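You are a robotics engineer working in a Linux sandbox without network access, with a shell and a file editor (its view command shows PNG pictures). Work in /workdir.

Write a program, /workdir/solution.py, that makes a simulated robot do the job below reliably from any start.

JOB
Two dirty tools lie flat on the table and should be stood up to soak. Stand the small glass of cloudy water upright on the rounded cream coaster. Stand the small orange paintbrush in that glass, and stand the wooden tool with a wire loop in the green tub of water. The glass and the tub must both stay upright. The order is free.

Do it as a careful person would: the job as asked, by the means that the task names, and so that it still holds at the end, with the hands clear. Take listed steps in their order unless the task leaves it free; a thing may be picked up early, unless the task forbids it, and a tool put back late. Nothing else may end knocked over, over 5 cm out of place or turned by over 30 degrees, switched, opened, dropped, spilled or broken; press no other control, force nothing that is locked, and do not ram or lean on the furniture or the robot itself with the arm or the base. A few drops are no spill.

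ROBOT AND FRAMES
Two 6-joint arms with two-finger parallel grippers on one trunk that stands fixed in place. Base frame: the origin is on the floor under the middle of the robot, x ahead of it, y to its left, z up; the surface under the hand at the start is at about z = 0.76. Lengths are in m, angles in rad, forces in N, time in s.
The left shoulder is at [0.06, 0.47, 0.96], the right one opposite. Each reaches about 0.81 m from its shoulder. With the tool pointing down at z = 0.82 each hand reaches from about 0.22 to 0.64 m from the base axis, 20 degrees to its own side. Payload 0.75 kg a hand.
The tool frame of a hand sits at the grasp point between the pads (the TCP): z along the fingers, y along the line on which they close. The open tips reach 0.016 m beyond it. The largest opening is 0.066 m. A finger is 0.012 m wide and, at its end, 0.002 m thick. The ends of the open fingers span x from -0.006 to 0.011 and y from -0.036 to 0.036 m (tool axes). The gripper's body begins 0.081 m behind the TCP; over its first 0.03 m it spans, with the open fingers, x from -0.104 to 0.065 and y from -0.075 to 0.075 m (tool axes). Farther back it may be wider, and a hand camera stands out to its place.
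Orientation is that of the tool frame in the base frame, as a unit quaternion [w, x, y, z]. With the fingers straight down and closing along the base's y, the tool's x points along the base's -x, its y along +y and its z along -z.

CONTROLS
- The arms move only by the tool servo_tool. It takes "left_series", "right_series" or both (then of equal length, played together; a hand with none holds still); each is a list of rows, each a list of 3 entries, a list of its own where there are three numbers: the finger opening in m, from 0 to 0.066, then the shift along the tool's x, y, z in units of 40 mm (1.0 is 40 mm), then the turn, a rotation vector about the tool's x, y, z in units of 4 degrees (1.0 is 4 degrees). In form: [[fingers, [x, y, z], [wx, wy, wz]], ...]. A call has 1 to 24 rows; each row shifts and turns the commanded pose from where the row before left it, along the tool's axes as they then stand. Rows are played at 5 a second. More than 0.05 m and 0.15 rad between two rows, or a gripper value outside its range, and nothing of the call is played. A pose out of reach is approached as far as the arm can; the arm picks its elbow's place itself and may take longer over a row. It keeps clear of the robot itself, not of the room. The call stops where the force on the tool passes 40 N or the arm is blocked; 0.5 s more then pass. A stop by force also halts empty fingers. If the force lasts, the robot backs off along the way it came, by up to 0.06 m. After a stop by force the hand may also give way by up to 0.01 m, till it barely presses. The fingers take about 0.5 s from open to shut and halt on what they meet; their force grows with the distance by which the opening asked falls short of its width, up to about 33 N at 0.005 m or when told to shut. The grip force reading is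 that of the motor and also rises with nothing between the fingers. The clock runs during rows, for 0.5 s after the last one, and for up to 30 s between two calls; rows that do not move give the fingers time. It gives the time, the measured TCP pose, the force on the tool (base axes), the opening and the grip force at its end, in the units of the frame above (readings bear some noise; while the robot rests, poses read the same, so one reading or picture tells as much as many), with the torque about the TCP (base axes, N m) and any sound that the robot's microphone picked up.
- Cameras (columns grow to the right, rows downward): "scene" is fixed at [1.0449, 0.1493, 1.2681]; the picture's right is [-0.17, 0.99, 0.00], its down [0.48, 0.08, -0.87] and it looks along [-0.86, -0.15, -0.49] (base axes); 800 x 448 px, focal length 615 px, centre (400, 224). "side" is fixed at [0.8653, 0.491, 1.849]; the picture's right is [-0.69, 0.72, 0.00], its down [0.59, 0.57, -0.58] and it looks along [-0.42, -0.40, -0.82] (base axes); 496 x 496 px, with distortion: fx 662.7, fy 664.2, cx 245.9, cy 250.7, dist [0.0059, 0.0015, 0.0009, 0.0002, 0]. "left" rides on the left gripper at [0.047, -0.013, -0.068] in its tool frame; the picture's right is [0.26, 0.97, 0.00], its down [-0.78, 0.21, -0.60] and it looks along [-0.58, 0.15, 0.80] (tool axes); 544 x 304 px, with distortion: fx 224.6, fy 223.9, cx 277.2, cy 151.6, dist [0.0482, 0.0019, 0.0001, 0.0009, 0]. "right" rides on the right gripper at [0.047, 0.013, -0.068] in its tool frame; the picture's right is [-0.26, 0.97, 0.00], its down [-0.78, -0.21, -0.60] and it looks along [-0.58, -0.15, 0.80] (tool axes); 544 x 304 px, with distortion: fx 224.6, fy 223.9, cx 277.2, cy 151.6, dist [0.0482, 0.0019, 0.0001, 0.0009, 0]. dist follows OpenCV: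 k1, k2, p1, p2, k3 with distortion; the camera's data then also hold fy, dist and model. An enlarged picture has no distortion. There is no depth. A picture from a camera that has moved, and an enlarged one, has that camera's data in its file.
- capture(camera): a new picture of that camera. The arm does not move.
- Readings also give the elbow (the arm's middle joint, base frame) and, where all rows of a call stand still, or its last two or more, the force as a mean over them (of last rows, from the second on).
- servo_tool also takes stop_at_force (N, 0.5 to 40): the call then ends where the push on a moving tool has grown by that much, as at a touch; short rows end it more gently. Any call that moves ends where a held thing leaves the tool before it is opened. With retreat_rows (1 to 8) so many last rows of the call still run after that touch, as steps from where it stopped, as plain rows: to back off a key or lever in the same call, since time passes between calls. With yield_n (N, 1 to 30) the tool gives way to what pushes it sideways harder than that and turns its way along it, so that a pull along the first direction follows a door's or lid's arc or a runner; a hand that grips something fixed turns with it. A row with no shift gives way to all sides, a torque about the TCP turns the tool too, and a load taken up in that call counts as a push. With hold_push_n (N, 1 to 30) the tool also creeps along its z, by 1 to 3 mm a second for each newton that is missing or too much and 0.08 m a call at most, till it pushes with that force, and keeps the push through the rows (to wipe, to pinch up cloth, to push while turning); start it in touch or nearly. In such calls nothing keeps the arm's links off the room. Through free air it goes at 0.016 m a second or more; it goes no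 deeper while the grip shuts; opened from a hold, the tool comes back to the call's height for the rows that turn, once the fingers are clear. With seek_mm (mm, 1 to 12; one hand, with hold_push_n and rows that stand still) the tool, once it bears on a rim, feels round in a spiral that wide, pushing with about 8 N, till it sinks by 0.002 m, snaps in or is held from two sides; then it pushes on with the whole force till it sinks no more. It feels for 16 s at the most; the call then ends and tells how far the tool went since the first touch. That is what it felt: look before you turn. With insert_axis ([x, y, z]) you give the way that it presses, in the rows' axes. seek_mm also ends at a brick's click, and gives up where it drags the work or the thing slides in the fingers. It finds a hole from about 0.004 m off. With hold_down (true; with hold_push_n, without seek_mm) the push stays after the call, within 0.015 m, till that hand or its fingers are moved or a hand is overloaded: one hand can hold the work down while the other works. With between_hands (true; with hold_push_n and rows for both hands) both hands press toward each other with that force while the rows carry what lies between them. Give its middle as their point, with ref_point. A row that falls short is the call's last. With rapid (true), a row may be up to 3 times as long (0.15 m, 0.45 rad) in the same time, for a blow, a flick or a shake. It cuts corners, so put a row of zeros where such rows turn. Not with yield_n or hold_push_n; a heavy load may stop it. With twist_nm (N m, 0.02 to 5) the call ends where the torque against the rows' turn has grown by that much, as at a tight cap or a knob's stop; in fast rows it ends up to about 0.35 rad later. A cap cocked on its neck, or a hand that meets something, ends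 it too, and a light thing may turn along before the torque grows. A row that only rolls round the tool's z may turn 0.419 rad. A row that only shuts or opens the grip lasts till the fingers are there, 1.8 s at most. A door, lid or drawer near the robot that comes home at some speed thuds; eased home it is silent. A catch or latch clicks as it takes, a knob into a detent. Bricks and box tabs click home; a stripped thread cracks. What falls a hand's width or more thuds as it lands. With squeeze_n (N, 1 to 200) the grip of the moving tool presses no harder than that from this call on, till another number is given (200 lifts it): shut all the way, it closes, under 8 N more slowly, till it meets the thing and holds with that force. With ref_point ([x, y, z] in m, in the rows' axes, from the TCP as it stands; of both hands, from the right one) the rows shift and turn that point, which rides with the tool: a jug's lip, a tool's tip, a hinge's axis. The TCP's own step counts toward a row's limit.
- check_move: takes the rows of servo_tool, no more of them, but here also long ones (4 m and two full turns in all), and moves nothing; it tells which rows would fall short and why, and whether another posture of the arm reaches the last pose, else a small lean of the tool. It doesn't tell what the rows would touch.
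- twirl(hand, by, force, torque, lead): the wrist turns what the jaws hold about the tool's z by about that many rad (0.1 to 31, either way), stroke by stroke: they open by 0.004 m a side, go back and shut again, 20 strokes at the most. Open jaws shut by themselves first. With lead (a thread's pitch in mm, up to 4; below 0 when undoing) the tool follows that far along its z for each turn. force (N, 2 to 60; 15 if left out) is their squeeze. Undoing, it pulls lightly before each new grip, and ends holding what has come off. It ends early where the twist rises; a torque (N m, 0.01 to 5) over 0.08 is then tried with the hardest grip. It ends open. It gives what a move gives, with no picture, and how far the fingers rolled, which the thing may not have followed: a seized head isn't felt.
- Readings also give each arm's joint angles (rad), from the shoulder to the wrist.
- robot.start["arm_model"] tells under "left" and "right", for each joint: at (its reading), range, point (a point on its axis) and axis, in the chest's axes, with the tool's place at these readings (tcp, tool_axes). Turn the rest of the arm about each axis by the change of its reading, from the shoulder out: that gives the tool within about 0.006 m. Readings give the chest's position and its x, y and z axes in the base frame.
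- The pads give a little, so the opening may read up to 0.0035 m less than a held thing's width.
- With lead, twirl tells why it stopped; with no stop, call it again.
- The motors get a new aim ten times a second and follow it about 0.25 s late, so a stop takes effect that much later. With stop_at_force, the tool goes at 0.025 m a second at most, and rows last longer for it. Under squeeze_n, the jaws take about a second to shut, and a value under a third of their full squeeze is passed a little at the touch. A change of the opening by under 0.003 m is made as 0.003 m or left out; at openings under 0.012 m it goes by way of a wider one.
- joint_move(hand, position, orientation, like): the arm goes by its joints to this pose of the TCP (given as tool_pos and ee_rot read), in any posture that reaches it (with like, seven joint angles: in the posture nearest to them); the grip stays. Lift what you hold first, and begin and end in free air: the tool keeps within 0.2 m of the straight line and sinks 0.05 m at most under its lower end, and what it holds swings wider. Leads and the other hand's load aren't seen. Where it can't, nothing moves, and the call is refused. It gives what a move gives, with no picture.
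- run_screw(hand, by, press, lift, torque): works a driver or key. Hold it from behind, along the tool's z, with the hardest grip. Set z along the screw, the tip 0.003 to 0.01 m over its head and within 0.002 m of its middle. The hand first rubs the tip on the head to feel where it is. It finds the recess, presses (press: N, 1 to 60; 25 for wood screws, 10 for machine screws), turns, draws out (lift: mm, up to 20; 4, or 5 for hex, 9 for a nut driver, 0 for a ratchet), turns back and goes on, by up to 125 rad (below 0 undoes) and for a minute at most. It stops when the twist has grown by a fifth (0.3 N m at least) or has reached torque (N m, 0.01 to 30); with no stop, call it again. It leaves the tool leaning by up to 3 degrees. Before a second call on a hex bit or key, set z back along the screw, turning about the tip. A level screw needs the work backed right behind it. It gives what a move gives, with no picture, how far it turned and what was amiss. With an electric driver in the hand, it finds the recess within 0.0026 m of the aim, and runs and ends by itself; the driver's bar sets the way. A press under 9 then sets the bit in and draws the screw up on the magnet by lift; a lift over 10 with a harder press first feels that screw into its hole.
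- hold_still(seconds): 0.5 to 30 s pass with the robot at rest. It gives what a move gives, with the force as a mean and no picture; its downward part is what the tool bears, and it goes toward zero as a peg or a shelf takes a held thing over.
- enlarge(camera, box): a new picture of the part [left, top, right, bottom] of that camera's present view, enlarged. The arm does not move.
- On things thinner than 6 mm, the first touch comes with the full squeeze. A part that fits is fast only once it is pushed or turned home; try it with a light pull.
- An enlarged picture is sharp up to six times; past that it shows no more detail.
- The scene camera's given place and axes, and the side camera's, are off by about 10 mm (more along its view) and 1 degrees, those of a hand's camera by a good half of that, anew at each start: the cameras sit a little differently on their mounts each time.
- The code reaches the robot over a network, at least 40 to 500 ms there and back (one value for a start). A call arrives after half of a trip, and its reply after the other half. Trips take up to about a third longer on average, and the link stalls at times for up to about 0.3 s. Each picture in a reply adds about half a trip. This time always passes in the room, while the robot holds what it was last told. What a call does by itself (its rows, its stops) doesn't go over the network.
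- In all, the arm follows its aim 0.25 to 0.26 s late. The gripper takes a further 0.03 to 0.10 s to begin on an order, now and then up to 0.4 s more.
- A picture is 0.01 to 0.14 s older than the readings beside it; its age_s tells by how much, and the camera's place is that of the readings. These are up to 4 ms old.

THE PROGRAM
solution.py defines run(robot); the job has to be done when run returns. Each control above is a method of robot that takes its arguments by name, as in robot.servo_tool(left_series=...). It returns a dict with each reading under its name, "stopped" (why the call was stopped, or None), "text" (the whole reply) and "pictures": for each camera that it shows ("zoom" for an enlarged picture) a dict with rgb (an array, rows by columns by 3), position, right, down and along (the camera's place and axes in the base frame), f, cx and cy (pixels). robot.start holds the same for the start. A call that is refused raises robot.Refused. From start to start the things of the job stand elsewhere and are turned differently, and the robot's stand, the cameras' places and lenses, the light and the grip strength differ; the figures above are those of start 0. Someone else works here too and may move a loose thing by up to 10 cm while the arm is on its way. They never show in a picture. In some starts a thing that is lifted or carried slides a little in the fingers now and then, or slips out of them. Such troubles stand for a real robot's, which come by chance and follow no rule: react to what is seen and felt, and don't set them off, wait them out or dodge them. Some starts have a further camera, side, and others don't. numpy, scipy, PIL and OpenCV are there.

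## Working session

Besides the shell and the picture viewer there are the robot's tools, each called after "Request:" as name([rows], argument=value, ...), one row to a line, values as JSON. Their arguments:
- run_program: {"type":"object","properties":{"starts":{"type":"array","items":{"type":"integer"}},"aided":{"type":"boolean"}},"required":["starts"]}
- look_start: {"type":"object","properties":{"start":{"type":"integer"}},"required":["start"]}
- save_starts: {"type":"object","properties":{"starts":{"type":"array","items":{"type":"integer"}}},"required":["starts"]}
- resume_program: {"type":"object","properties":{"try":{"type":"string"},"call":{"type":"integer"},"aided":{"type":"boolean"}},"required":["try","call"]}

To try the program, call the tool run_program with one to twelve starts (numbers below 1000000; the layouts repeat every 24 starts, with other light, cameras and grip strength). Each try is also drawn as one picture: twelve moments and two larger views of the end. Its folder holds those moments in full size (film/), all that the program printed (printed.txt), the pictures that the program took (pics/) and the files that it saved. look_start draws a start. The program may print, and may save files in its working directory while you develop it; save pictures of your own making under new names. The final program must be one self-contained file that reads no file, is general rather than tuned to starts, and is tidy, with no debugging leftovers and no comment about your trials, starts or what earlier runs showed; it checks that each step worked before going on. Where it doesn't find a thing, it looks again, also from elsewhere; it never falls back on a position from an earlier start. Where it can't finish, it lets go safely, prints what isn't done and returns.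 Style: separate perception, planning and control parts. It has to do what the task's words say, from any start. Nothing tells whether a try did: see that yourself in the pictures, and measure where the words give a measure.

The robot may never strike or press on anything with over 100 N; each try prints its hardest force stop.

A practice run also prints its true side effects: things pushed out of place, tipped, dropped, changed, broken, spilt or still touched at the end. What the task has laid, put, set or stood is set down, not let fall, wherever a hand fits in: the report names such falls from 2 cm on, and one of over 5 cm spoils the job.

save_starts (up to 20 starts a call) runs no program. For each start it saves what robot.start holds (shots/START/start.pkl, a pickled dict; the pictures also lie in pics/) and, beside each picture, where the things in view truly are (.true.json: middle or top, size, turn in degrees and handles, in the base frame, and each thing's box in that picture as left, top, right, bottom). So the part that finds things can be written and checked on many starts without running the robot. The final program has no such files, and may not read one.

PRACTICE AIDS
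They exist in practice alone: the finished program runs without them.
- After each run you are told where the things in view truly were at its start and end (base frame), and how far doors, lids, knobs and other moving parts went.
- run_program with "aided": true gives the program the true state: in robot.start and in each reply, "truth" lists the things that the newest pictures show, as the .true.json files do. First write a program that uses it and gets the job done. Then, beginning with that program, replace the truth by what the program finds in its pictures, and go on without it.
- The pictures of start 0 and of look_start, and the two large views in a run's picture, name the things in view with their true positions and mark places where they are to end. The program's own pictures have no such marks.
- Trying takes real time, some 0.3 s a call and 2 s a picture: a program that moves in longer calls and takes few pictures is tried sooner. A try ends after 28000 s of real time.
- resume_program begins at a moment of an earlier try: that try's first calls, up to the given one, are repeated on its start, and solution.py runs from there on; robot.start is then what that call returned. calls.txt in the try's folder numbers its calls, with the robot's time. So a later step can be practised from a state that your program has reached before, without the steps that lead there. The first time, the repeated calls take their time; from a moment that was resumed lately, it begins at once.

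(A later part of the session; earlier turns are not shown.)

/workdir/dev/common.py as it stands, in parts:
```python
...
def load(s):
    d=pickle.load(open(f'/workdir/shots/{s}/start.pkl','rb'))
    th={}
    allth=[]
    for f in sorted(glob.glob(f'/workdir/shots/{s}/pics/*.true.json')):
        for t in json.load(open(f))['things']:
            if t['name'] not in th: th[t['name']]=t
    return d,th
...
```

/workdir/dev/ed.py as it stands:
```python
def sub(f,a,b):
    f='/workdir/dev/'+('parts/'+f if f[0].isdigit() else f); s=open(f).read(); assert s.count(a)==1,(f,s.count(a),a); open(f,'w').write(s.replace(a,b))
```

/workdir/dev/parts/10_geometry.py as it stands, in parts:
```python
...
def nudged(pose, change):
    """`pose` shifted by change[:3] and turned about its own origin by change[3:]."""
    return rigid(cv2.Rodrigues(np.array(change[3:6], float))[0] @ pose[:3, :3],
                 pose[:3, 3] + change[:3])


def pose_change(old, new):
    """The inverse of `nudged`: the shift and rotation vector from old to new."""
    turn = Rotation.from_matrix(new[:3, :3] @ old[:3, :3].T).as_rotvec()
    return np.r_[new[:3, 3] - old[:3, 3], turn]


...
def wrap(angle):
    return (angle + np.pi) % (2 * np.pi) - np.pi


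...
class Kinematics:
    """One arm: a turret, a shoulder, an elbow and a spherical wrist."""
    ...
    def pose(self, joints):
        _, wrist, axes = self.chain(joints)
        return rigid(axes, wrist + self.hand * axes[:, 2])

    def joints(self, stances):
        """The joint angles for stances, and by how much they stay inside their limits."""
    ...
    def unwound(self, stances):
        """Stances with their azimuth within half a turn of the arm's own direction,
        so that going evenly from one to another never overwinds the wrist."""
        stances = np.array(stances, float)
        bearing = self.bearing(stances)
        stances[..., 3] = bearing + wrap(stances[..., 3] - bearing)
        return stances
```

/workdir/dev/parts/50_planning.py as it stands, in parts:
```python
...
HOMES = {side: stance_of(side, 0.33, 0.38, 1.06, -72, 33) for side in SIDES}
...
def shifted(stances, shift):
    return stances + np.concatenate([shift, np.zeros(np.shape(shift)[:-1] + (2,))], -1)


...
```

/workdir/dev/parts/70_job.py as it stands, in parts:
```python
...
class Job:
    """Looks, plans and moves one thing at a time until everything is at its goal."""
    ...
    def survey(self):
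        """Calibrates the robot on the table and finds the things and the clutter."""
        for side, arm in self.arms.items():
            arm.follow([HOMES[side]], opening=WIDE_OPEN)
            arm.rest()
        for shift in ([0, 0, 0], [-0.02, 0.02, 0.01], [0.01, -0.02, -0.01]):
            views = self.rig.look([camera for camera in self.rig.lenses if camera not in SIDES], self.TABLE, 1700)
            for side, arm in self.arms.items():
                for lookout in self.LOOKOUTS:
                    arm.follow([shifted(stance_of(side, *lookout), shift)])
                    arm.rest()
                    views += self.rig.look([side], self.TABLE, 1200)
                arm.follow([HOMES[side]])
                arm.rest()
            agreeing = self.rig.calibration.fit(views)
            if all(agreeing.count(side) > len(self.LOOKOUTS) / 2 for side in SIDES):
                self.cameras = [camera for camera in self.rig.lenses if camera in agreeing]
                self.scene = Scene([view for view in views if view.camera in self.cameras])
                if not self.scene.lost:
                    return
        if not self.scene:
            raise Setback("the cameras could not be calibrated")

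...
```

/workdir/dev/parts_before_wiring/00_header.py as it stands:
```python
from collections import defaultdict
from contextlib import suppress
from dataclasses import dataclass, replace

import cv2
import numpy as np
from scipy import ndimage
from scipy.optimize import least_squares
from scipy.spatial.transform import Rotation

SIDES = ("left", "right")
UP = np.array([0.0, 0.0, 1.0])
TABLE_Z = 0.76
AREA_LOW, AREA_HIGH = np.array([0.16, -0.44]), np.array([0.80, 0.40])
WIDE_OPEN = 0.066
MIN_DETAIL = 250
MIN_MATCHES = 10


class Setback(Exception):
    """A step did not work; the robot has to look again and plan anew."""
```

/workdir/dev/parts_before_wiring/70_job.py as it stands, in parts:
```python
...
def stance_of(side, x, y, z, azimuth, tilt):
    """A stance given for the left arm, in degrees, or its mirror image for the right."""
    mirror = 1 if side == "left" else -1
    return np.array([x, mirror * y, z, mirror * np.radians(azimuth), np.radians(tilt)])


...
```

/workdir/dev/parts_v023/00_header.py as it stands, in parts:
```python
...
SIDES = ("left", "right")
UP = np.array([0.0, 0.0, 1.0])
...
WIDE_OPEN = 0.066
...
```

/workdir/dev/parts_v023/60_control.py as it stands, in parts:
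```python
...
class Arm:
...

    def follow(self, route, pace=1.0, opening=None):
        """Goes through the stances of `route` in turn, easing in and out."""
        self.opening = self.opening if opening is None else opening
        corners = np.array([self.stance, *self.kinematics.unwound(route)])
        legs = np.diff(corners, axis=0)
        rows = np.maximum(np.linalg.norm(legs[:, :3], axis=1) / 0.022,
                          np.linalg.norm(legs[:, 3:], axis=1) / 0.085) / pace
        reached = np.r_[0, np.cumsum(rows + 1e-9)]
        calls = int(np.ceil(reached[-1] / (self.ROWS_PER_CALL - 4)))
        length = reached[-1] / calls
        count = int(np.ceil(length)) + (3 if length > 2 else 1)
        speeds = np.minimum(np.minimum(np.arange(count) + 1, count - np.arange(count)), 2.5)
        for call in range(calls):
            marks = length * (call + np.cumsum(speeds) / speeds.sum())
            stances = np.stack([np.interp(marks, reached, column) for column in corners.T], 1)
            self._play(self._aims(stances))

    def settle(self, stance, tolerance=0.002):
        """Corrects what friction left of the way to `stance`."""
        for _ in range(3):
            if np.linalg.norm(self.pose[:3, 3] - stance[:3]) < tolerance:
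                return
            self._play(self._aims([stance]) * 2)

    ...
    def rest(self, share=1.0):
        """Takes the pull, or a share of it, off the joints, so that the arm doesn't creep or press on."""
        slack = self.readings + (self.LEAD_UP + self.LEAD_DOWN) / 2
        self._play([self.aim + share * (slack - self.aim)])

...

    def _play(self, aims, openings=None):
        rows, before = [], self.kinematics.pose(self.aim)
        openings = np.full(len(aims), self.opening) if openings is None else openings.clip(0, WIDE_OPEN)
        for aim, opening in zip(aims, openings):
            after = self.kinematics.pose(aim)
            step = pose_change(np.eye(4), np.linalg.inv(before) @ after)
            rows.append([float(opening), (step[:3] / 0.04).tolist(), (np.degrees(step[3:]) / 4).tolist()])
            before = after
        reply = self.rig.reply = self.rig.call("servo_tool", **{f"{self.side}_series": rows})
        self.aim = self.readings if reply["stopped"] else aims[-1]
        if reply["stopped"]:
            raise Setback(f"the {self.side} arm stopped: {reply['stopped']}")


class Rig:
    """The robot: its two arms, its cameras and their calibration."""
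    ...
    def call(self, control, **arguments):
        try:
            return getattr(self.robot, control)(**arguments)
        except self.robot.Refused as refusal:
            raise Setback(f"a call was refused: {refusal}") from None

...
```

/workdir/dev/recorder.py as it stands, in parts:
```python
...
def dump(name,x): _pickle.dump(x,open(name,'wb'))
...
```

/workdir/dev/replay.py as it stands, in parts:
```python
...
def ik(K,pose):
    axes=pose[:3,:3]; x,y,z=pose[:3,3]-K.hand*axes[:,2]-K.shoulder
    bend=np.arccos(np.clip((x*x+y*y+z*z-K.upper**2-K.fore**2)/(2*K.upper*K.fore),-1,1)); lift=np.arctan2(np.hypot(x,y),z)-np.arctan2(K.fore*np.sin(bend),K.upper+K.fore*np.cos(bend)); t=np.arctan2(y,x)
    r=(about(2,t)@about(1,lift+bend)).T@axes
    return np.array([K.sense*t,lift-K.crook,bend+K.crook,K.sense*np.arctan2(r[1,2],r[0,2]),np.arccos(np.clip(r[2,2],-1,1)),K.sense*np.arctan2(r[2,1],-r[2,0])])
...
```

```bash
cd /workdir/dev && cat > t2.py <<'E'
from replay import *
import pickle
def series(run):
    d=pickle.load(open(f'/workdir/runs/{run}/ev.pkl','rb')); st=d['start']; out=[]
    K={s:Kinematics(st['arm_model'][s],st['chest position']) for s in SIDES}
    R=lambda r,s:np.array(r[s+'_joint angles'])[Kinematics.REAL_JOINTS]
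    q={s:R(st,s) for s in SIDES}; P={s:K[s].pose(q[s]) for s in SIDES}; aim=dict(q)
    for e in d['ev']:
        for s in SIDES:
            rows=e['k'].get(s+'_series')
            if not rows: continue
            aims=[]
            for o,t,w in rows:
                P[s]=P[s]@nudged(np.eye(4),np.r_[np.array(t)*0.04,np.radians(np.array(w)*4)]); aims.append(ik(K[s],P[s]))
            new=R(e['r'],s); out.append(dict(n=e['n'],s=s,q0=q[s],a0=aim[s],aims=np.array(aims),q=new,r=e['r'],K=K[s],open=rows[-1][0]))
            q[s]=new; aim[s]=aims[-1]
            if e['r']['stopped']: P[s]=K[s].pose(new); aim[s]=new
    return out
if __name__=='__main__':
    np.set_printoptions(linewidth=200,suppress=True,precision=0)
    for e in series(sys.argv[1]):
        if int(sys.argv[2])<=e['n']<=int(sys.argv[3]): print(e['n'],len(e['aims']),'moved',(e['q']-e['q0'])*1e3,'lead',(e['aims'][-1]-e['q'])*1e3,'z %.4f'%e['r'][e['s']+'_tool_pos'][2])
E
python3 t2.py 033_start272 100 143
```

```text
100 1 moved [  4.   0.  -2. -17.  -2.   3.] lead [-3. -5.  2. 16. -0. -2.] z 1.0590
101 22 moved [ 537. 1009. -599. -238. -603.  691.] lead [  6.   1. -15.  26.   7.  -4.] z 0.8435
102 1 moved [ -1.   3.  -3. -24.   3.  11.] lead [  2.  -8.   3.  23.  -5. -10.] z 0.8416
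107 6 moved [  8.  56. -30.  47. -30. -18.] lead [ 10.  -4.  -8.  30.  -4. -10.] z 0.8242
108 1 moved [ -3.   2.  -2. -26.   2.   6.] lead [ 4. -7.  2. 25. -4. -5.] z 0.8223
113 9 moved [ 21. 106. -69.  26. -38.  14.] lead [ 10.  -7.  -4.  38.  -9. -15.] z 0.7876
114 2 moved [  7.   0.   7.  10.  -9. -27.] lead [ 10. -36.   3.  28.  -3.  -6.] z 0.7862
115 2 moved [ 2. -3. -7.  0. 12. 18.] lead [  9. -48.  -4.  28.  -3.  -6.] z 0.7899
116 2 moved [ -4. -12.   1.  -3.  -3.   0.] lead [  2. -49.   9.  31.  -9. -17.] z 0.7966
117 8 moved [ 0. -4.  4. -4. -7.  0.] lead [  2. -45.   5.  35.  -2. -17.] z 0.7974
118 8 moved [ -3. -42. -21. -43.  77.  40.] lead [  8. -53.  -0.  30.  -9. -12.] z 0.8226
119 2 moved [  8.  -8.   9.  14. -14.  -9.] lead [  5. -50.   5.  37.  -5. -20.] z 0.8261
124 22 moved [ 295.  260. -440. -213.  171.  444.] lead [  7. -65.  14.  25. -16.  -2.] z 0.8034
125 1 moved [ -3.   7.   0. -18.   7.   1.] lead [  4. -12.  -0.  17.  -9.   0.] z 0.7980
130 17 moved [167. -63.  96. -68. -44. 210.] lead [ 10. -65.  11.  19. -13.   3.] z 0.8062
131 1 moved [ -5.   0.   5. -15.  -4.   0.] lead [ 6. -5. -5. 14.  2.  1.] z 0.8050
136 9 moved [  7.   2. -31.  13.  42.   5.] lead [  9. -56.  -4.  19. -10.   0.] z 0.8122
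137 2 moved [  9. -25.   5.  16. -10.  -2.] lead [  7. -61.   5.  24. -12.  -4.] z 0.8262
138 2 moved [-4.  0. -5.  0. -5. -1.] lead [  1. -61.  -4.  24.  -9.  -4.] z 0.8288
139 2 moved [ 0. -2.  0.  4. 17. -2.] lead [  4. -59.  10.  20. -12.  -3.] z 0.8281
140 3 moved [  0.  39.  10.  -4. -49.   7.] lead [  6.  -7.  19.  25. -24.  -3.] z 0.8038
141 1 moved [ 0.  3. -7. -3.  2.  0.] lead [  3.  -9.  16.  15. -15.  -1.] z 0.8038
142 7 moved [-3. 16.  2. -6. -3.  3.] lead [  6. -25.  14.  21. -12.  -4.] z 0.7940
143 11 moved [  -5. -161.  155.   16.   22.  -15.] lead [ 10. -58.  10.  18. -10.  -1.] z 0.8367
```

```bash
cd /workdir/dev && cat > t3.py <<'E'
from t2 import *
np.set_printoptions(linewidth=200,suppress=True,precision=0)
import glob
A=[]
for p in sorted(glob.glob('/workdir/runs/*/ev.pkl')):
    run=p.split('/')[-2]; S=series(run)
    for s in SIDES:
        up=[[] for _ in range(6)]; dn=[[] for _ in range(6)]
        for e in S:
            if e['s']!=s or e['r']['stopped'] or len(e['aims'])<6 or e['r'][s+'_tool_pos'][2]<0.80: continue
            last=e['aims'][-1]-e['aims'][-5]; mv=e['q']-e['q0']; lead=wrap(e['aims'][-1]-e['q'])
            for j in range(6):
                if last[j]>0.02 and mv[j]>0.02: up[j].append(lead[j])
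                if last[j]<-0.02 and mv[j]<-0.02: dn[j].append(lead[j])
        A.append((run,s,np.array([np.median(u) for u in up])*1e3,np.array([np.median(u) for u in dn])*1e3,np.array([np.std(u) for u in up])*1e3,np.array([np.std(u) for u in dn])*1e3))
U=np.array([a[2] for a in A]);D=np.array([a[3] for a in A])
for q in (0,10,50,90,100): print(q,np.nanpercentile(U,q,0),np.nanpercentile(D,q,0))
print('sd within',np.nanmedian([a[4] for a in A],0),np.nanmedian([a[5] for a in A],0))
for a in A[-2:]: print(a[:4])
E
python3 t3.py
```

```text
0 [ -3.  -6.  -4. -14.  -5.  -5.] [-10. -41. -28. -13. -16. -15.]
10 [ 1.  7.  2. -9. -2.  1.] [ -3. -30. -15.  -9.  -9.  -5.]
50 [ 3. 11.  7. -3.  2.  5.] [  1. -24.  -8.  -5.  -6.  -2.]
90 [ 5. 15. 12.  6.  5.  8.] [  5. -15.  -2.   1.  -2.   2.]
100 [ 7. 24. 21. 24. 13. 13.] [13. -8.  4. 20.  4. 15.]
sd within [2. 4. 5. 8. 5. 5.] [ 7. 11.  6.  5.  4.  8.]
('033_start272', 'left', array([ 2., 12., -2., -2.,  3.,  3.]), array([  1., -15., -11.,  -8.,  -1.,   3.]))
('033_start272', 'right', array([ 6., -6.,  9., 24.,  1.,  3.]), array([ -7., -39., -10.,  19., -12., -15.]))
```

```bash
cd /workdir/dev && python3 t2.py 033_start272 1 100 | cut -c1-130 | awk '$2>3'; python3 - <<'E'
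import pickle,glob,numpy as np
for p in sorted(glob.glob('/workdir/runs/*/ev.pkl'))[-8:]:
    d=pickle.load(open(p,'rb')); s=d['start']; print(p[14:26],s['left_tool_pos'],s['left_ee_rot'],s['right_tool_pos'],s['right_ee_rot'])
d=pickle.load(open('/workdir/runs/033_start272/ev.pkl','rb'))
import re
print(set(re.sub(r'[-\d.]+','#',l)[:150] for e in d['ev'] for l in e['r']['text'].split('\n')))
E
grep -l joint_move /workdir/runs/*/calls.txt
```

```text
1 20 moved [-1122.  -634.   830.   585.  -323. -2469.] lead [ 15.  15. -18. -11.  -3.  10.] z 1.0598
3 20 moved [ 822. -442.  588.  554. -315. -527.] lead [ -3.  11.  -8.  23.   1. -11.] z 1.0582
15 23 moved [1039.  716. -787. -379.  286. 2570.] lead [  2.  15. -11.   2.   3.   2.] z 1.0213
21 10 moved [-168.  287. -472. -133.  107.   98.] lead [  2.  10. -13. -11.   9.  10.] z 1.0191
27 14 moved [ -37.    3.  145. -208. -457. -813.] lead [ -1. -27.  -2.  -5.   0.  -9.] z 0.9830
31 14 moved [ -77.  -38.   69.  248.   43. -985.] lead [-1.  5. -8.  0. -2. -5.] z 0.9780
32 14 moved [ -28.   70. -130.   69.  243. -883.] lead [ 5.  6. -4. -6. -0. -1.] z 0.9799
38 16 moved [ 157. -235.  345. -413. -250. -768.] lead [  4. -28.   7.  -8.  -2.  -8.] z 0.9958
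44 22 moved [ 251.   56.  -78.  145.  314. 1784.] lead [  2. -29.  12.   3.  -5.   3.] z 0.9876
50 13 moved [-380. -547.  851.  267. -893.   20.] lead [ -3. -17.   7.  -2.  -8.   1.] z 0.9813
56 13 moved [ -735.  -321.    63.   372.   598. -1005.] lead [ 10.  -5. -22. -14.   3.  10.] z 1.0609
58 23 moved [ 982.  730. -773. -335.  304. 2511.] lead [ -1.  -6. -15.  23.   6.  -0.] z 1.0103
64 9 moved [-150.  281. -477. -125.  119.  113.] lead [ -7.  -7. -13.  20.   4.   5.] z 1.0090
70 14 moved [ -43.    7.  125. -178. -442. -822.] lead [ -3. -52.   9.  16. -12.  -5.] z 0.9727
74 14 moved [ -82.  -37.   89.  279.   16. -991.] lead [ -4. -15. -11.  22.   6.  -4.] z 0.9608
75 14 moved [ -18.   64. -154.   53.  269. -866.] lead [  1. -14.   5.  21.  -5.  -5.] z 0.9716
81 16 moved [ 154. -237.  349. -393. -241. -774.] lead [  0. -54.  17.  15. -16.  -6.] z 0.9873
87 22 moved [ 249.   54.  -61.  168.  300. 1787.] lead [  2. -53.   7.  17.  -8.   3.] z 0.9754
93 14 moved [-377. -555.  840.  272. -890.   43.] lead [ -4. -35.   8.  35. -11. -21.] z 0.9741
99 13 moved [ -712.  -332.    54.   405.   581. -1031.] lead [-14. -13. -10.  26.  15. -15.] z 1.0601
028_start168 [0.3256, 0.1398, 1.0106] [-0.004, 0.001, 1.0, 0.005] [0.3473, -0.2338, 1.0793] [-0.004, 0.0, 1.0, -0.003]
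028_start169 [0.3254, 0.1391, 1.0111] [-0.004, 0.001, 1.0, 0.004] [0.3992, -0.2124, 1.0114] [-0.005, -0.001, 1.0, -0.003]
028_start170 [0.3388, 0.1035, 1.0108] [-0.003, 0.002, 1.0, 0.005] [0.3776, -0.18, 1.0109] [-0.004, 0.0, 1.0, -0.004]
028_start171 [0.3288, 0.1318, 1.0391] [-0.003, 0.001, 1.0, 0.005] [0.3201, -0.1519, 1.0696] [-0.004, 0.0, 1.0, -0.004]
028_start241 [0.3247, 0.1417, 1.0109] [-0.004, 0.001, 1.0, 0.004] [0.303, -0.1836, 1.1181] [-0.003, -0.001, 1.0, -0.004]
028_start245 [0.3395, 0.1018, 1.0371] [-0.004, 0.001, 1.0, 0.006] [0.3115, -0.1681, 1.0754] [-0.004, -0.001, 1.0, -0.004]
028_start246 [0.278, 0.083, 1.0671] [-0.003, 0.001, 1.0, 0.005] [0.2714, -0.1029, 1.0732] [-0.002, 0.0, 1.0, -0.004]
033_start272 [0.2707, 0.1041, 1.0643] [-0.003, 0.001, 1.0, 0.006] [0.2935, -0.7499, 1.0698] [-0.011, 0.0, 1.0, 0.013]
{'left_joint angles: [#, #, #, #, #, #, #]', 'right_finger_force: #', 'right_elbow: [#, #, #]', 'right_joint angles: [#, #, #, #, #, #, #]', 'right_ee_rot: [#, #, #, #]', "right joints allow a turn about the tool's z of: [#, #]", 'time: #', 'right_tool_pos: [#, #, #]', 'right_mean force: [#, #, #]', 'left_ee_rot: [#, #, #, #]', 'chest position: [#, #, #]', 'left_torque: [#, #, #]', 'left_tool_pos: [#, #, #]', 'left_ft_force: [#, #, #]', 'right_ft_force: [#, #, #]', 'right_torque: [#, #, #]', 'left_mean force: [#, #, #]', 'chest axes: [[#, #, #], [#, #, #], [#, #, #]]', "left joints allow a turn about the tool's z of: [#, #]", 'left_finger_force: #', 'left_gripper_width: #', 'left_elbow: [#, #, #]', 'right_gripper_width: #'}
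/workdir/runs/003_start0/calls.txt
```

```bash
cd /workdir/dev && python3 - <<'E'
import json,glob,numpy as np,pickle,os
out={}
for p in glob.glob('/workdir/runs/*/pics/000_left.json'):
    run=p.split('/')[-3]; n=int(run.split('start')[1])
    if int(run[:3])>33: continue
    try: out[n]=[json.load(open(p.replace('left',s)))['position'] for s in('left','right')]
    except Exception as e: pass
far=[(n,np.round(v,2).tolist()) for n,v in sorted(out.items()) if max(abs(v[0][1]),abs(v[1][1]))>0.4]
print(len(out),len(far)); [print(f) for f in far]
E
grep -n "joint_move" -B3 -A6 /workdir/runs/003_start0/solution.py | head -40; grep -n -i "joint_move\|refus" /workdir/runs/003_start0/printed.txt | head; sed -n 95,200p parts/20_pictures.py; cat ed.py; cat parts/00_header.py
```

```text
112 2
(132, [[0.27, 0.14, 1.13], [0.27, -0.72, 1.07]])
(272, [[0.22, 0.09, 1.13], [0.25, -0.74, 1.14]])
63-    e.call('enlarge',camera='right',box=[150,0,400,250])
64-    e.go('right',[0.5,-0.1,0.88],orient(20,0))
65-    e.call('enlarge',camera='right',box=[180,0,380,200])
66:    r=e.call('joint_move',hand='right',position=[0.3,-0.1,0.9],orientation=R2q(orient(90,0))); print(r['text'])
67-    e.cmd['right']=(np.array([0.3,-0.1,0.9]),orient(90,0)); e.report('right')
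68-    e.call('capture',camera='right')
69-    e.open['right']=0.0
70-    e.go('right',[0.3,-0.1,0.86],orient(90,0),step=0.008)
71-    e.dump()
2:['Refused', 'start']
48:joint_move None real 1.4 t 16.9 stopped None []
            points = points[self.local(points)[:, 2] > 0.01]
            if len(points) > 2:
                cv2.fillConvexPoly(mask, cv2.convexHull(np.round(self.pixels(points)).astype(np.int32)), 1)
        return mask > 0

    def flatten(self, sheet):
        """The view as if painted on the sheet: its colours, and its pixels per
        metre there (zero where it shows nothing of the sheet)."""
        to_camera = np.c_[self.pose[:3, :3].T @ sheet.axes.T * sheet.step, self.local(sheet.origin)]
        warp = self.lens @ to_camera
        flags = cv2.INTER_LINEAR | cv2.WARP_INVERSE_MAP
        cols, rows = (np.arange(n, dtype=np.float32) for n in sheet.size)
        depth = to_camera[2, 0] * cols + to_camera[2, 1] * rows[:, None] + to_camera[2, 2]
        inside = cv2.warpPerspective(self.clear * np.uint8(255), warp, sheet.size, flags=flags) == 255
        inside &= depth > 0.02
        detail = np.sqrt(abs(np.linalg.det(warp)) / np.maximum(depth, 0.02) ** 3) / sheet.step
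        excess = np.median(detail[inside]) * sheet.step if inside.any() else 0
        colours = blur(self.image, 0.4 * excess) if excess > 1.3 else self.image
        return cv2.warpPerspective(colours, warp, sheet.size, flags=flags), (detail * inside).astype(np.float32)

    def speckle(self, sheet):
        """The fine pattern of light and dark on the sheet, free of lighting and
        exposure, and where it is seen."""
        colours, detail = self.flatten(sheet)
        seen = (detail > MIN_DETAIL).astype(np.float32)
        grey = local_mean(colours.mean(2), seen, max(0.0007 / sheet.step, 0.5))
        level = local_mean(grey, seen, 0.004 / sheet.step)
        return seen * np.clip((grey - level) / (level + 40), -0.35, 0.35), seen


def match_speckle(pattern, seen, reference, known, sheet, reach, most=40):
    """Where patches of `pattern` lie in `reference`, no farther off than `reach`.
    Gives the two sets of places, without those that break the common warp."""
    half, reach = int(round(0.012 / sheet.step)), int(np.ceil(reach / sheet.step))
    box = (2 * half + 1,) * 2
    usable = cv2.erode((seen > 0).astype(np.uint8), np.ones(box), borderValue=0) > 0
    usable &= (cv2.blur(np.abs(pattern), box) > 0.02) & (known > 0)
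    stride = max(half * 2 // 3, int(np.sqrt(usable.sum() / most)))
    here, there = [], []
    for row, col in np.argwhere(usable[::stride, ::stride]) * stride:
        top, left = max(row - half - reach, 0), max(col - half - reach, 0)
        window = reference[top:row + half + reach + 1, left:col + half + reach + 1]
        patch = pattern[row - half:row + half + 1, col - half:col + half + 1]
        fit = cv2.matchTemplate(window, patch, cv2.TM_CCOEFF_NORMED)
        _, peak, _, (c, r) = cv2.minMaxLoc(fit)
        if peak > 0.5 and 0 < r < fit.shape[0] - 1 and 0 < c < fit.shape[1] - 1:
            here.append([col, row])
            there.append([left + half + c + summit(*fit[r, c - 1:c + 2]),
                          top + half + r + summit(*fit[r - 1:r + 2, c])])
    if len(here) < MIN_MATCHES:
        return None
    here, there = np.array(here, float), np.array(there, float)
    _, agree = cv2.findHomography(here, there, cv2.RANSAC, 1.5)
    if agree is None or agree.sum() < MIN_MATCHES:
        return None
    agree = agree.ravel() > 0
    return sheet.points(here[agree]), sheet.points(there[agree])


def summit(before, at, after):
    """How far from the middle one of three samples their parabola peaks."""
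    return 0.5 * (after - before) / max(2 * at - before - after, 1e-6)


class Calibration:
    """What the readings miss: the zero of each joint, how each camera sits on its
    mount, and the robot's height over the table."""

    JOINT_SPREAD = [0.006, 0.006, 0.008, 0.04, 0.04, 0.04]
    HAND_CAMERA_SPREAD = [0.005] * 3 + [0.006] * 3
    FIXED_CAMERA_SPREAD = [0.012] * 3 + [0.015] * 3

    def __init__(self, kinematics, cameras):
        self.kinematics = kinematics
        spreads = {("joints", side): self.JOINT_SPREAD for side in SIDES}
        for camera in cameras:
            spreads["mount", camera] = self.HAND_CAMERA_SPREAD if camera in SIDES else self.FIXED_CAMERA_SPREAD
        self.rows = {key: row for row, key in enumerate(spreads)}
        self.spread = np.r_[np.ravel(list(spreads.values())), 0.005]
        self.values = np.zeros_like(self.spread)

    def _part(self, kind, name):
        return self.values[:-1].reshape(-1, 6)[self.rows[kind, name]]

    def true_joints(self, side, readings):
        return readings + self._part("joints", side)

    def tool_pose(self, side, readings):
        pose = self.kinematics[side].pose(self.true_joints(side, readings))
        pose[2, 3] += self.values[-1]
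        return pose

    def readings_for(self, side, stances):
        """What the joints read when the tool truly is at these stances."""
        joints, _ = self.kinematics[side].joints(np.asarray(stances) - [0, 0, self.values[-1], 0, 0])
        return joints - self._part("joints", side)

    def camera_pose(self, camera, told, joints):
        """A camera's true pose, from its told pose and the readings of both arms."""
        pose = told @ nudged(np.eye(4), self._part("mount", camera))
        if camera in SIDES:
            told_tool = self.kinematics[camera].pose(joints[camera])
            pose = self.tool_pose(camera, joints[camera]) @ np.linalg.inv(told_tool) @ pose
        return pose

    def arm_shapes(self, side, readings, opening):
def sub(f,a,b):
    f='/workdir/dev/'+('parts/'+f if f[0].isdigit() else f); s=open(f).read(); assert s.count(a)==1,(f,s.count(a),a); open(f,'w').write(s.replace(a,b))
"""Stands the glass on the coaster, the paintbrush in the glass and the loop tool in the tub.

The robot first looks at the table from many sides. The table's speckle gives it the
errors of its joints and cameras and shows where clutter stands, and models of the five
things are fitted to the pictures. Then it moves one thing at a time: it plans a hold
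that suits both the pick and the delivery, looks again before it grips, while it carries
and before it lets go, and checks the whole scene after every move.
"""

from contextlib import suppress
from dataclasses import dataclass, replace

import cv2
import numpy as np
from scipy import ndimage
from scipy.optimize import least_squares
from scipy.spatial.transform import Rotation

SIDES = ("left", "right")
UP = np.array([0.0, 0.0, 1.0])
TABLE_Z = 0.76
AREA_LOW, AREA_HIGH = np.array([0.16, -0.44]), np.array([0.80, 0.40])
WIDE_OPEN = 0.066


class Setback(Exception):
    """A step did not work; the robot has to look again and plan anew."""
```

```bash
cd /workdir/dev && cp -r parts parts_v031 && python3 - <<'E'
from ed import sub
sub('60_control.py','''    def follow(self, route, pace=1.0, opening=None):''','''    def anchor(self):
        """Tells the arm its aim as an absolute pose. Rows only add to the aim, and the
        readings of a sagging arm don't show where that began."""
        pose = self.kinematics.pose(self.aim)
        orientation = np.roll(Rotation.from_matrix(pose[:3, :3]).as_quat(), 1)
        with suppress(Setback):
            self._send("joint_move", self.aim, hand=self.side, position=pose[:3, 3].tolist(),
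                       orientation=orientation.tolist(), like=self.rig.reply[f"{self.side}_joint angles"])

    def follow(self, route, pace=1.0, opening=None):''')
sub('60_control.py','''    def _play(self, aims, openings=None):
        rows, before = [], self.kinematics.pose(self.aim)
        openings = np.full(len(aims), self.opening) if openings is None else openings.clip(0, WIDE_OPEN)
''','''    def _play(self, aims, openings=None):
        # Where the joints turn back, their lead changes sides, and that may be too much for one row.
        rows, before = [], self.kinematics.pose(self.aim)
        jump = pose_change(before, self.kinematics.pose(aims[0]))
        if np.linalg.norm(jump[:3]) > 0.04 or np.linalg.norm(jump[3:]) > 0.12:
            aims = [(self.aim + aims[0]) / 2, *aims]
        openings = np.full(len(aims), self.opening) if openings is None else openings.clip(0, WIDE_OPEN)
''')
sub('60_control.py','''        reply = self.rig.reply = self.rig.call("servo_tool", **{f"{self.side}_series": rows})
        self.aim = self.readings if reply["stopped"] else aims[-1]
''','''        self._send("servo_tool", aims[-1], **{f"{self.side}_series": rows})

    def _send(self, control, aim, **arguments):
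        reply = self.rig.reply = self.rig.call(control, **arguments)
        self.aim = self.readings if reply["stopped"] else aim
''')
sub('70_job.py','''            arm.follow([HOMES[side]], opening=WIDE_OPEN)
            arm.rest()
''','''            arm.follow([HOMES[side]], opening=WIDE_OPEN)
            arm.anchor()
            arm.rest()
''')
E
cat > exp_anchor.py <<'E'
import pickle as _pickle
def run(robot):
    ev=[]
    class R:
        start=robot.start; Refused=robot.Refused
        def __getattr__(s,name):
            def f(**k):
                try: r=getattr(robot,name)(**k)
                except robot.Refused as e: print('REFUSED',name,e); raise
                ev.append(dict(n=len(ev)+1,name=name,k=k,r={a:b for a,b in r.items() if a not in('pictures','truth')})); return r
            return f
    rig=Rig(R()); rng=np.random.default_rng(1)
    for side,arm in rig.arms.items():
        arm.follow([HOMES[side]],opening=WIDE_OPEN); q=arm.readings; arm.anchor(); print(side,'anchor moved',((arm.readings-q)*1e3).round(),rig.reply['stopped']); arm.rest()
    for side,arm in rig.arms.items():
        for l in Job.LOOKOUTS:
            arm.follow([stance_of(side,*l)]); arm.rest()
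        n=0
        while n<14:
            s=stance_of(side,rng.uniform(0.3,0.55),rng.uniform(-0.02,0.15),rng.uniform(0.93,0.98),rng.uniform(-100,20),rng.uniform(0,25))
            if arm.kinematics.joints(s)[1]<0.2 or arm.kinematics.joints(np.linspace(arm.stance,arm.kinematics.unwound(s),9))[1].min()<0.05: continue
            n+=1; arm.follow([s],pace=0.9); arm.rest(); arm.follow([shifted(s,-0.03*UP)],pace=0.4); arm.follow([s],pace=0.3); arm.settle(s)
        arm.follow([HOMES[side]]); arm.rest()
    _pickle.dump(dict(ev=ev,start={k:v for k,v in robot.start.items() if k not in('pictures','truth')}),open('ev.pkl','wb'))
E
./build.sh exp_anchor.py
```

```text
(no output)
```

Request:
run_program(starts=[272,132,161,11], aided=true)

```text
start 272: the program ran to its end; ended at 380 s after 199 calls; force stops 0; side effects: none; picture: runs/038_start272/film.png
truly, at the start (base frame, m): small glass middle [0.536, -0.139, 0.785], turned -151.0 degrees; round clay coaster middle [0.398, 0.067, 0.764], turned -78.0 degrees; small paintbrush middle [0.447, -0.07, 0.762], turned -109.0 degrees; wire loop tool middle [0.301, -0.165, 0.766], turned 178.0 degrees; clay reclaim tub middle [0.543, 0.09, 0.793], turned -164.0 degrees; clear plastic film middle [0.388, 0.201, 0.773], its own corners [[0.304, 0.271, 0.76], [0.291, 0.151, 0.76], [0.472, 0.131, 0.76], [0.486, 0.248, 0.76]], 99% lying open; clear parts tray middle [0.386, 0.195, 0.769], turned -90.0 degrees; instruction leaflet middle [0.377, 0.189, 0.76], its own corners [[0.288, 0.247, 0.76], [0.308, 0.109, 0.76], [0.466, 0.132, 0.76], [0.446, 0.27, 0.76]], 100% lying open; used paper towel middle [0.344, 0.397, 0.765], its own corners [[0.296, 0.427, 0.763], [0.342, 0.34, 0.765], [0.392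, 0.366, 0.763], [0.347, 0.454, 0.764]], 100% lying open; used paper towel middle [0.335, 0.421, 0.77], its own corners [[0.29, 0.483, 0.769], [0.352, 0.345, 0.768], [0.379, 0.359, 0.771], [0.317, 0.497, 0.771]], 90% lying open
truly, at the end (base frame, m): small glass middle [0.536, -0.139, 0.785], turned -151.0 degrees; round clay coaster middle [0.398, 0.067, 0.764], turned -78.0 degrees; small paintbrush middle [0.447, -0.07, 0.762], turned -109.0 degrees; wire loop tool middle [0.301, -0.165, 0.766], turned 178.0 degrees; clay reclaim tub middle [0.543, 0.09, 0.793], turned -164.0 degrees; wheel head middle [0.408, 0.546, 0.841], turned -90.0 degrees; wheel speed dial middle [0.412, 0.481, 0.799], turned to 0.0 degrees (shut 0.0, open 180.0); used paper towel middle [0.335, 0.421, 0.77], its own corners [[0.29, 0.483, 0.769], [0.352, 0.345, 0.768], [0.379, 0.359, 0.771], [0.317, 0.497, 0.771]], 90% lying open; used paper towel middle [0.344, 0.397, 0.765], its own corners [[0.296, 0.427, 0.763], [0.342, 0.34, 0.765], [0.392, 0.366, 0.763], [0.347, 0.454, 0.764]], 100% lying open; splash pan middle [0.408, 0.546, 0.827], turned -79.0 degrees; cardboard box middle [0.426, 0.486, 0.801], turned -71.0 degrees; vase shaping guide middle [0.366, 0.467, 0.767], turned -90.0 degrees; bowl shaping guide middle [0.381, 0.481, 0.767], turned -90.0 degrees; mini pottery wheel middle [0.408, 0.546, 0.796], turned -79.0 degrees; smeared foil scrap middle [0.291, 0.529, 0.764], its own corners [[0.269, 0.557, 0.763], [0.275, 0.497, 0.763], [0.313, 0.501, 0.763], [0.307, 0.561, 0.763]], 100% lying open; clay comb middle [0.34, 0.544, 0.764], turned -90.0 degrees
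truly, parts that move: wheel speed dial turns from 0 (shut) to 180 (open) degrees: 0 at the start, 0 to 0 on the way, 0 at the end
left anchor moved [ 12.  14.  -3. -14.   0.   6.] None
right anchor moved [ 0.  6. -2.  8. -3. -7.] None

start 132: the program ran to its end; ended at 380 s after 199 calls; force stops 0; side effects: none; picture: runs/038_start132/film.png
truly, at the start (base frame, m): small glass middle [0.587, -0.118, 0.785], turned -62.0 degrees; round clay coaster middle [0.418, 0.069, 0.764], turned 150.0 degrees; small paintbrush middle [0.46, -0.045, 0.762], turned -81.0 degrees; wire loop tool middle [0.311, -0.036, 0.766], turned -163.0 degrees; clay reclaim tub middle [0.638, 0.101, 0.793], turned 91.0 degrees; clear plastic film middle [0.388, 0.201, 0.773], its own corners [[0.304, 0.271, 0.76], [0.291, 0.151, 0.76], [0.472, 0.131, 0.76], [0.486, 0.248, 0.76]], 99% lying open; clear parts tray middle [0.386, 0.195, 0.769], turned -90.0 degrees; instruction leaflet middle [0.377, 0.189, 0.76], its own corners [[0.288, 0.247, 0.76], [0.308, 0.109, 0.76], [0.466, 0.132, 0.76], [0.446, 0.27, 0.76]], 100% lying open; used paper towel middle [0.344, 0.397, 0.765], its own corners [[0.296, 0.428, 0.763], [0.341, 0.34, 0.765], [0.392, 0.366, 0.763], [0.347, 0.454, 0.764]], 100% lying open; used paper towel middle [0.334, 0.421, 0.77], its own corners [[0.289, 0.483, 0.769], [0.352, 0.345, 0.768], [0.379, 0.359, 0.771], [0.316, 0.497, 0.771]], 90% lying open; lid middle [0.672, 0.209, 0.88], turned -96.0 degrees; clay mould tube middle [0.521, 0.395, 0.784], turned -90.0 degrees; wheel speed dial middle [0.412, 0.481, 0.799], turned to 0.0 degrees (shut 0.0, open 180.0); vase shaping guide middle [0.366, 0.467, 0.767], turned -90.0 degrees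; vitamin bottle middle [0.672, 0.209, 0.823], turned -96.0 degrees; cardboard box middle [0.426, 0.486, 0.801], turned -71.0 degrees
truly, at the end (base frame, m): small glass middle [0.587, -0.118, 0.785], turned -62.0 degrees; round clay coaster middle [0.418, 0.069, 0.764], turned 150.0 degrees; small paintbrush middle [0.46, -0.045, 0.762], turned -81.0 degrees; wire loop tool middle [0.311, -0.036, 0.766], turned -163.0 degrees; clay reclaim tub middle [0.638, 0.101, 0.793], turned 91.0 degrees; wheel head middle [0.408, 0.546, 0.841], turned -90.0 degrees; used paper towel middle [0.334, 0.421, 0.77], its own corners [[0.289, 0.483, 0.769], [0.352, 0.345, 0.768], [0.379, 0.359, 0.771], [0.316, 0.497, 0.771]], 90% lying open; wheel speed dial middle [0.412, 0.481, 0.799], turned to 0.0 degrees (shut 0.0, open 180.0); used paper towel middle [0.344, 0.397, 0.765], its own corners [[0.296, 0.428, 0.763], [0.341, 0.34, 0.765], [0.392, 0.366, 0.763], [0.347, 0.454, 0.764]], 100% lying open; splash pan middle [0.408, 0.546, 0.827], turned -79.0 degrees; cardboard box middle [0.426, 0.486, 0.801], turned -71.0 degrees; vase shaping guide middle [0.366, 0.467, 0.767], turned -90.0 degrees; bowl shaping guide middle [0.381, 0.482, 0.767], turned -90.0 degrees; mini pottery wheel middle [0.408, 0.546, 0.796], turned -79.0 degrees; smeared foil scrap middle [0.291, 0.529, 0.764], its own corners [[0.269, 0.557, 0.763], [0.275, 0.497, 0.763], [0.313, 0.501, 0.763], [0.307, 0.561, 0.763]], 100% lying open; clay comb middle [0.34, 0.544, 0.764], turned -90.0 degrees
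truly, parts that move: wheel speed dial turns from 0 (shut) to 180 (open) degrees: 0 at the start, 0 to 0 on the way, 0 at the end
left anchor moved [ 2. 11. -2. -7.  0.  2.] None
right anchor moved [  2.   7.   0.  12.   0. -11.] None

start 161: the program ran to its end; ended at 374 s after 198 calls; force stops 0; side effects: none; picture: runs/038_start161/film.png
truly, at the start (base frame, m): small glass middle [0.622, -0.121, 0.785], turned -141.0 degrees; round clay coaster middle [0.329, -0.055, 0.764], turned -112.0 degrees; small paintbrush middle [0.517, -0.132, 0.762], turned -115.0 degrees; wire loop tool middle [0.514, -0.261, 0.766], turned -86.0 degrees; clay reclaim tub middle [0.557, 0.116, 0.793], turned 65.0 degrees; clear plastic film middle [0.388, 0.101, 0.773], its own corners [[0.304, 0.171, 0.76], [0.291, 0.051, 0.76], [0.472, 0.031, 0.76], [0.486, 0.148, 0.76]], 99% lying open; clear parts tray middle [0.386, 0.095, 0.769], turned -90.0 degrees; instruction leaflet middle [0.377, 0.089, 0.76], its own corners [[0.288, 0.147, 0.76], [0.308, 0.009, 0.76], [0.466, 0.032, 0.76], [0.446, 0.17, 0.76]], 100% lying open; used paper towel middle [0.344, 0.297, 0.765], its own corners [[0.296, 0.327, 0.763], [0.342, 0.24, 0.765], [0.392, 0.266, 0.763], [0.347, 0.354, 0.764]], 100% lying open; used paper towel middle [0.335, 0.321, 0.77], its own corners [[0.29, 0.383, 0.769], [0.352, 0.245, 0.768], [0.379, 0.259, 0.771], [0.317, 0.397, 0.771]], 90% lying open; lid middle [0.672, 0.109, 0.88], turned -96.0 degrees; wheel speed dial middle [0.412, 0.381, 0.799], turned to 0.0 degrees (shut 0.0, open 180.0); vase shaping guide middle [0.366, 0.367, 0.767], turned -90.0 degrees; cardboard box middle [0.426, 0.386, 0.801], turned -71.0 degrees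; bowl shaping guide middle [0.381, 0.381, 0.767], turned -90.0 degrees; vitamin bottle middle [0.672, 0.109, 0.823], turned -96.0 degrees
truly, at the end (base frame, m): small glass middle [0.622, -0.121, 0.785], turned -141.0 degrees; round clay coaster middle [0.329, -0.055, 0.764], turned -112.0 degrees; small paintbrush middle [0.517, -0.132, 0.762], turned -115.0 degrees; wire loop tool middle [0.514, -0.261, 0.766], turned -86.0 degrees; clay reclaim tub middle [0.557, 0.116, 0.793], turned 65.0 degrees; wheel head middle [0.408, 0.446, 0.841], turned -90.0 degrees; splash pan middle [0.408, 0.446, 0.827], turned -79.0 degrees; wheel speed dial middle [0.412, 0.381, 0.799], turned to 0.0 degrees (shut 0.0, open 180.0); mini pottery wheel middle [0.408, 0.446, 0.796], turned -79.0 degrees; cardboard box middle [0.426, 0.386, 0.801], turned -71.0 degrees; vase shaping guide middle [0.366, 0.367, 0.767], turned -90.0 degrees; used paper towel middle [0.335, 0.321, 0.77], its own corners [[0.29, 0.383, 0.769], [0.352, 0.245, 0.768], [0.379, 0.259, 0.771], [0.317, 0.397, 0.771]], 90% lying open; bowl shaping guide middle [0.381, 0.381, 0.767], turned -90.0 degrees; clay comb middle [0.34, 0.444, 0.764], turned -90.0 degrees; smeared foil scrap middle [0.291, 0.429, 0.764], its own corners [[0.269, 0.457, 0.763], [0.275, 0.397, 0.763], [0.313, 0.401, 0.763], [0.307, 0.461, 0.763]], 100% lying open; used paper towel middle [0.344, 0.297, 0.765], its own corners [[0.296, 0.327, 0.763], [0.342, 0.24, 0.765], [0.392, 0.266, 0.763], [0.347, 0.354, 0.764]], 100% lying open
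truly, parts that move: wheel speed dial turns from 0 (shut) to 180 (open) degrees: 0 at the start, 0 to 0 on the way, 0 at the end
left anchor moved [ 12.  12.  -4. -16.   1.  10.] None
right anchor moved [  3.  10.   0. -11.   2.   2.] None

start 11: the program ran to its end; ended at 395 s after 195 calls; force stops 0; side effects: none; picture: runs/038_start11/film.png
truly, at the start (base frame, m): small glass middle [0.402, 0.047, 0.785], turned 15.0 degrees; round clay coaster middle [0.229, 0.0, 0.764], turned -85.0 degrees; small paintbrush middle [0.525, -0.154, 0.762], turned -158.0 degrees; wire loop tool middle [0.446, -0.114, 0.766], turned 89.0 degrees; clay reclaim tub middle [0.51, 0.075, 0.793], turned -109.0 degrees; clear plastic film middle [0.338, 0.251, 0.773], its own corners [[0.254, 0.321, 0.76], [0.241, 0.201, 0.76], [0.422, 0.181, 0.76], [0.436, 0.298, 0.76]], 99% lying open; clear parts tray middle [0.336, 0.245, 0.769], turned -90.0 degrees; instruction leaflet middle [0.327, 0.239, 0.76], its own corners [[0.238, 0.297, 0.76], [0.258, 0.159, 0.76], [0.416, 0.182, 0.76], [0.396, 0.32, 0.76]], 100% lying open; lid middle [0.622, 0.259, 0.88], turned -96.0 degrees; vitamin bottle middle [0.622, 0.259, 0.823], turned -96.0 degrees; used paper towel middle [0.294, 0.447, 0.765], its own corners [[0.246, 0.478, 0.763], [0.291, 0.39, 0.765], [0.342, 0.416, 0.763], [0.297, 0.504, 0.764]], 100% lying open; clay mould tube middle [0.471, 0.445, 0.784], turned -90.0 degrees; used paper towel middle [0.284, 0.471, 0.77], its own corners [[0.239, 0.533, 0.769], [0.302, 0.395, 0.768], [0.329, 0.409, 0.771], [0.266, 0.547, 0.771]], 90% lying open; wheel speed dial middle [0.362, 0.531, 0.799], turned to 0.0 degrees (shut 0.0, open 180.0); clay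 press middle [0.488, 0.471, 0.788], turned -71.0 degrees; vase shaping guide middle [0.316, 0.517, 0.767], turned -90.0 degrees
truly, at the end (base frame, m): small glass middle [0.402, 0.047, 0.785], turned 15.0 degrees; round clay coaster middle [0.229, 0.0, 0.764], turned -85.0 degrees; small paintbrush middle [0.525, -0.154, 0.762], turned -158.0 degrees; wire loop tool middle [0.446, -0.114, 0.766], turned 89.0 degrees; clay reclaim tub middle [0.51, 0.075, 0.793], turned -109.0 degrees; wheel speed dial middle [0.362, 0.531, 0.799], turned to 0.0 degrees (shut 0.0, open 180.0); used paper towel middle [0.294, 0.447, 0.765], its own corners [[0.246, 0.478, 0.763], [0.291, 0.39, 0.765], [0.342, 0.416, 0.763], [0.297, 0.504, 0.764]], 100% lying open; wheel head middle [0.358, 0.596, 0.841], turned -90.0 degrees; used paper towel middle [0.284, 0.471, 0.77], its own corners [[0.239, 0.533, 0.769], [0.302, 0.395, 0.768], [0.329, 0.409, 0.771], [0.266, 0.547, 0.771]], 90% lying open; cardboard box middle [0.376, 0.536, 0.801], turned -71.0 degrees; clear plastic film middle [0.338, 0.251, 0.773], its own corners [[0.254, 0.321, 0.76], [0.241, 0.201, 0.76], [0.422, 0.181, 0.76], [0.436, 0.298, 0.76]], 99% lying open; clay mould tube middle [0.471, 0.445, 0.784], turned -90.0 degrees; splash pan middle [0.358, 0.596, 0.827], turned -79.0 degrees; vase shaping guide middle [0.316, 0.517, 0.767], turned -90.0 degrees; clear parts tray middle [0.336, 0.245, 0.769], turned -90.0 degrees; bowl shaping guide middle [0.331, 0.532, 0.767], turned -90.0 degrees
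truly, parts that move: wheel speed dial turns from 0 (shut) to 180 (open) degrees: 0 at the start, 0 to 0 on the way, 0 at the end
left anchor moved [ 0.  7.  0. -7.  0.  2.] None
right anchor moved [ 3. 13. -3. -9.  2. -3.] None
```

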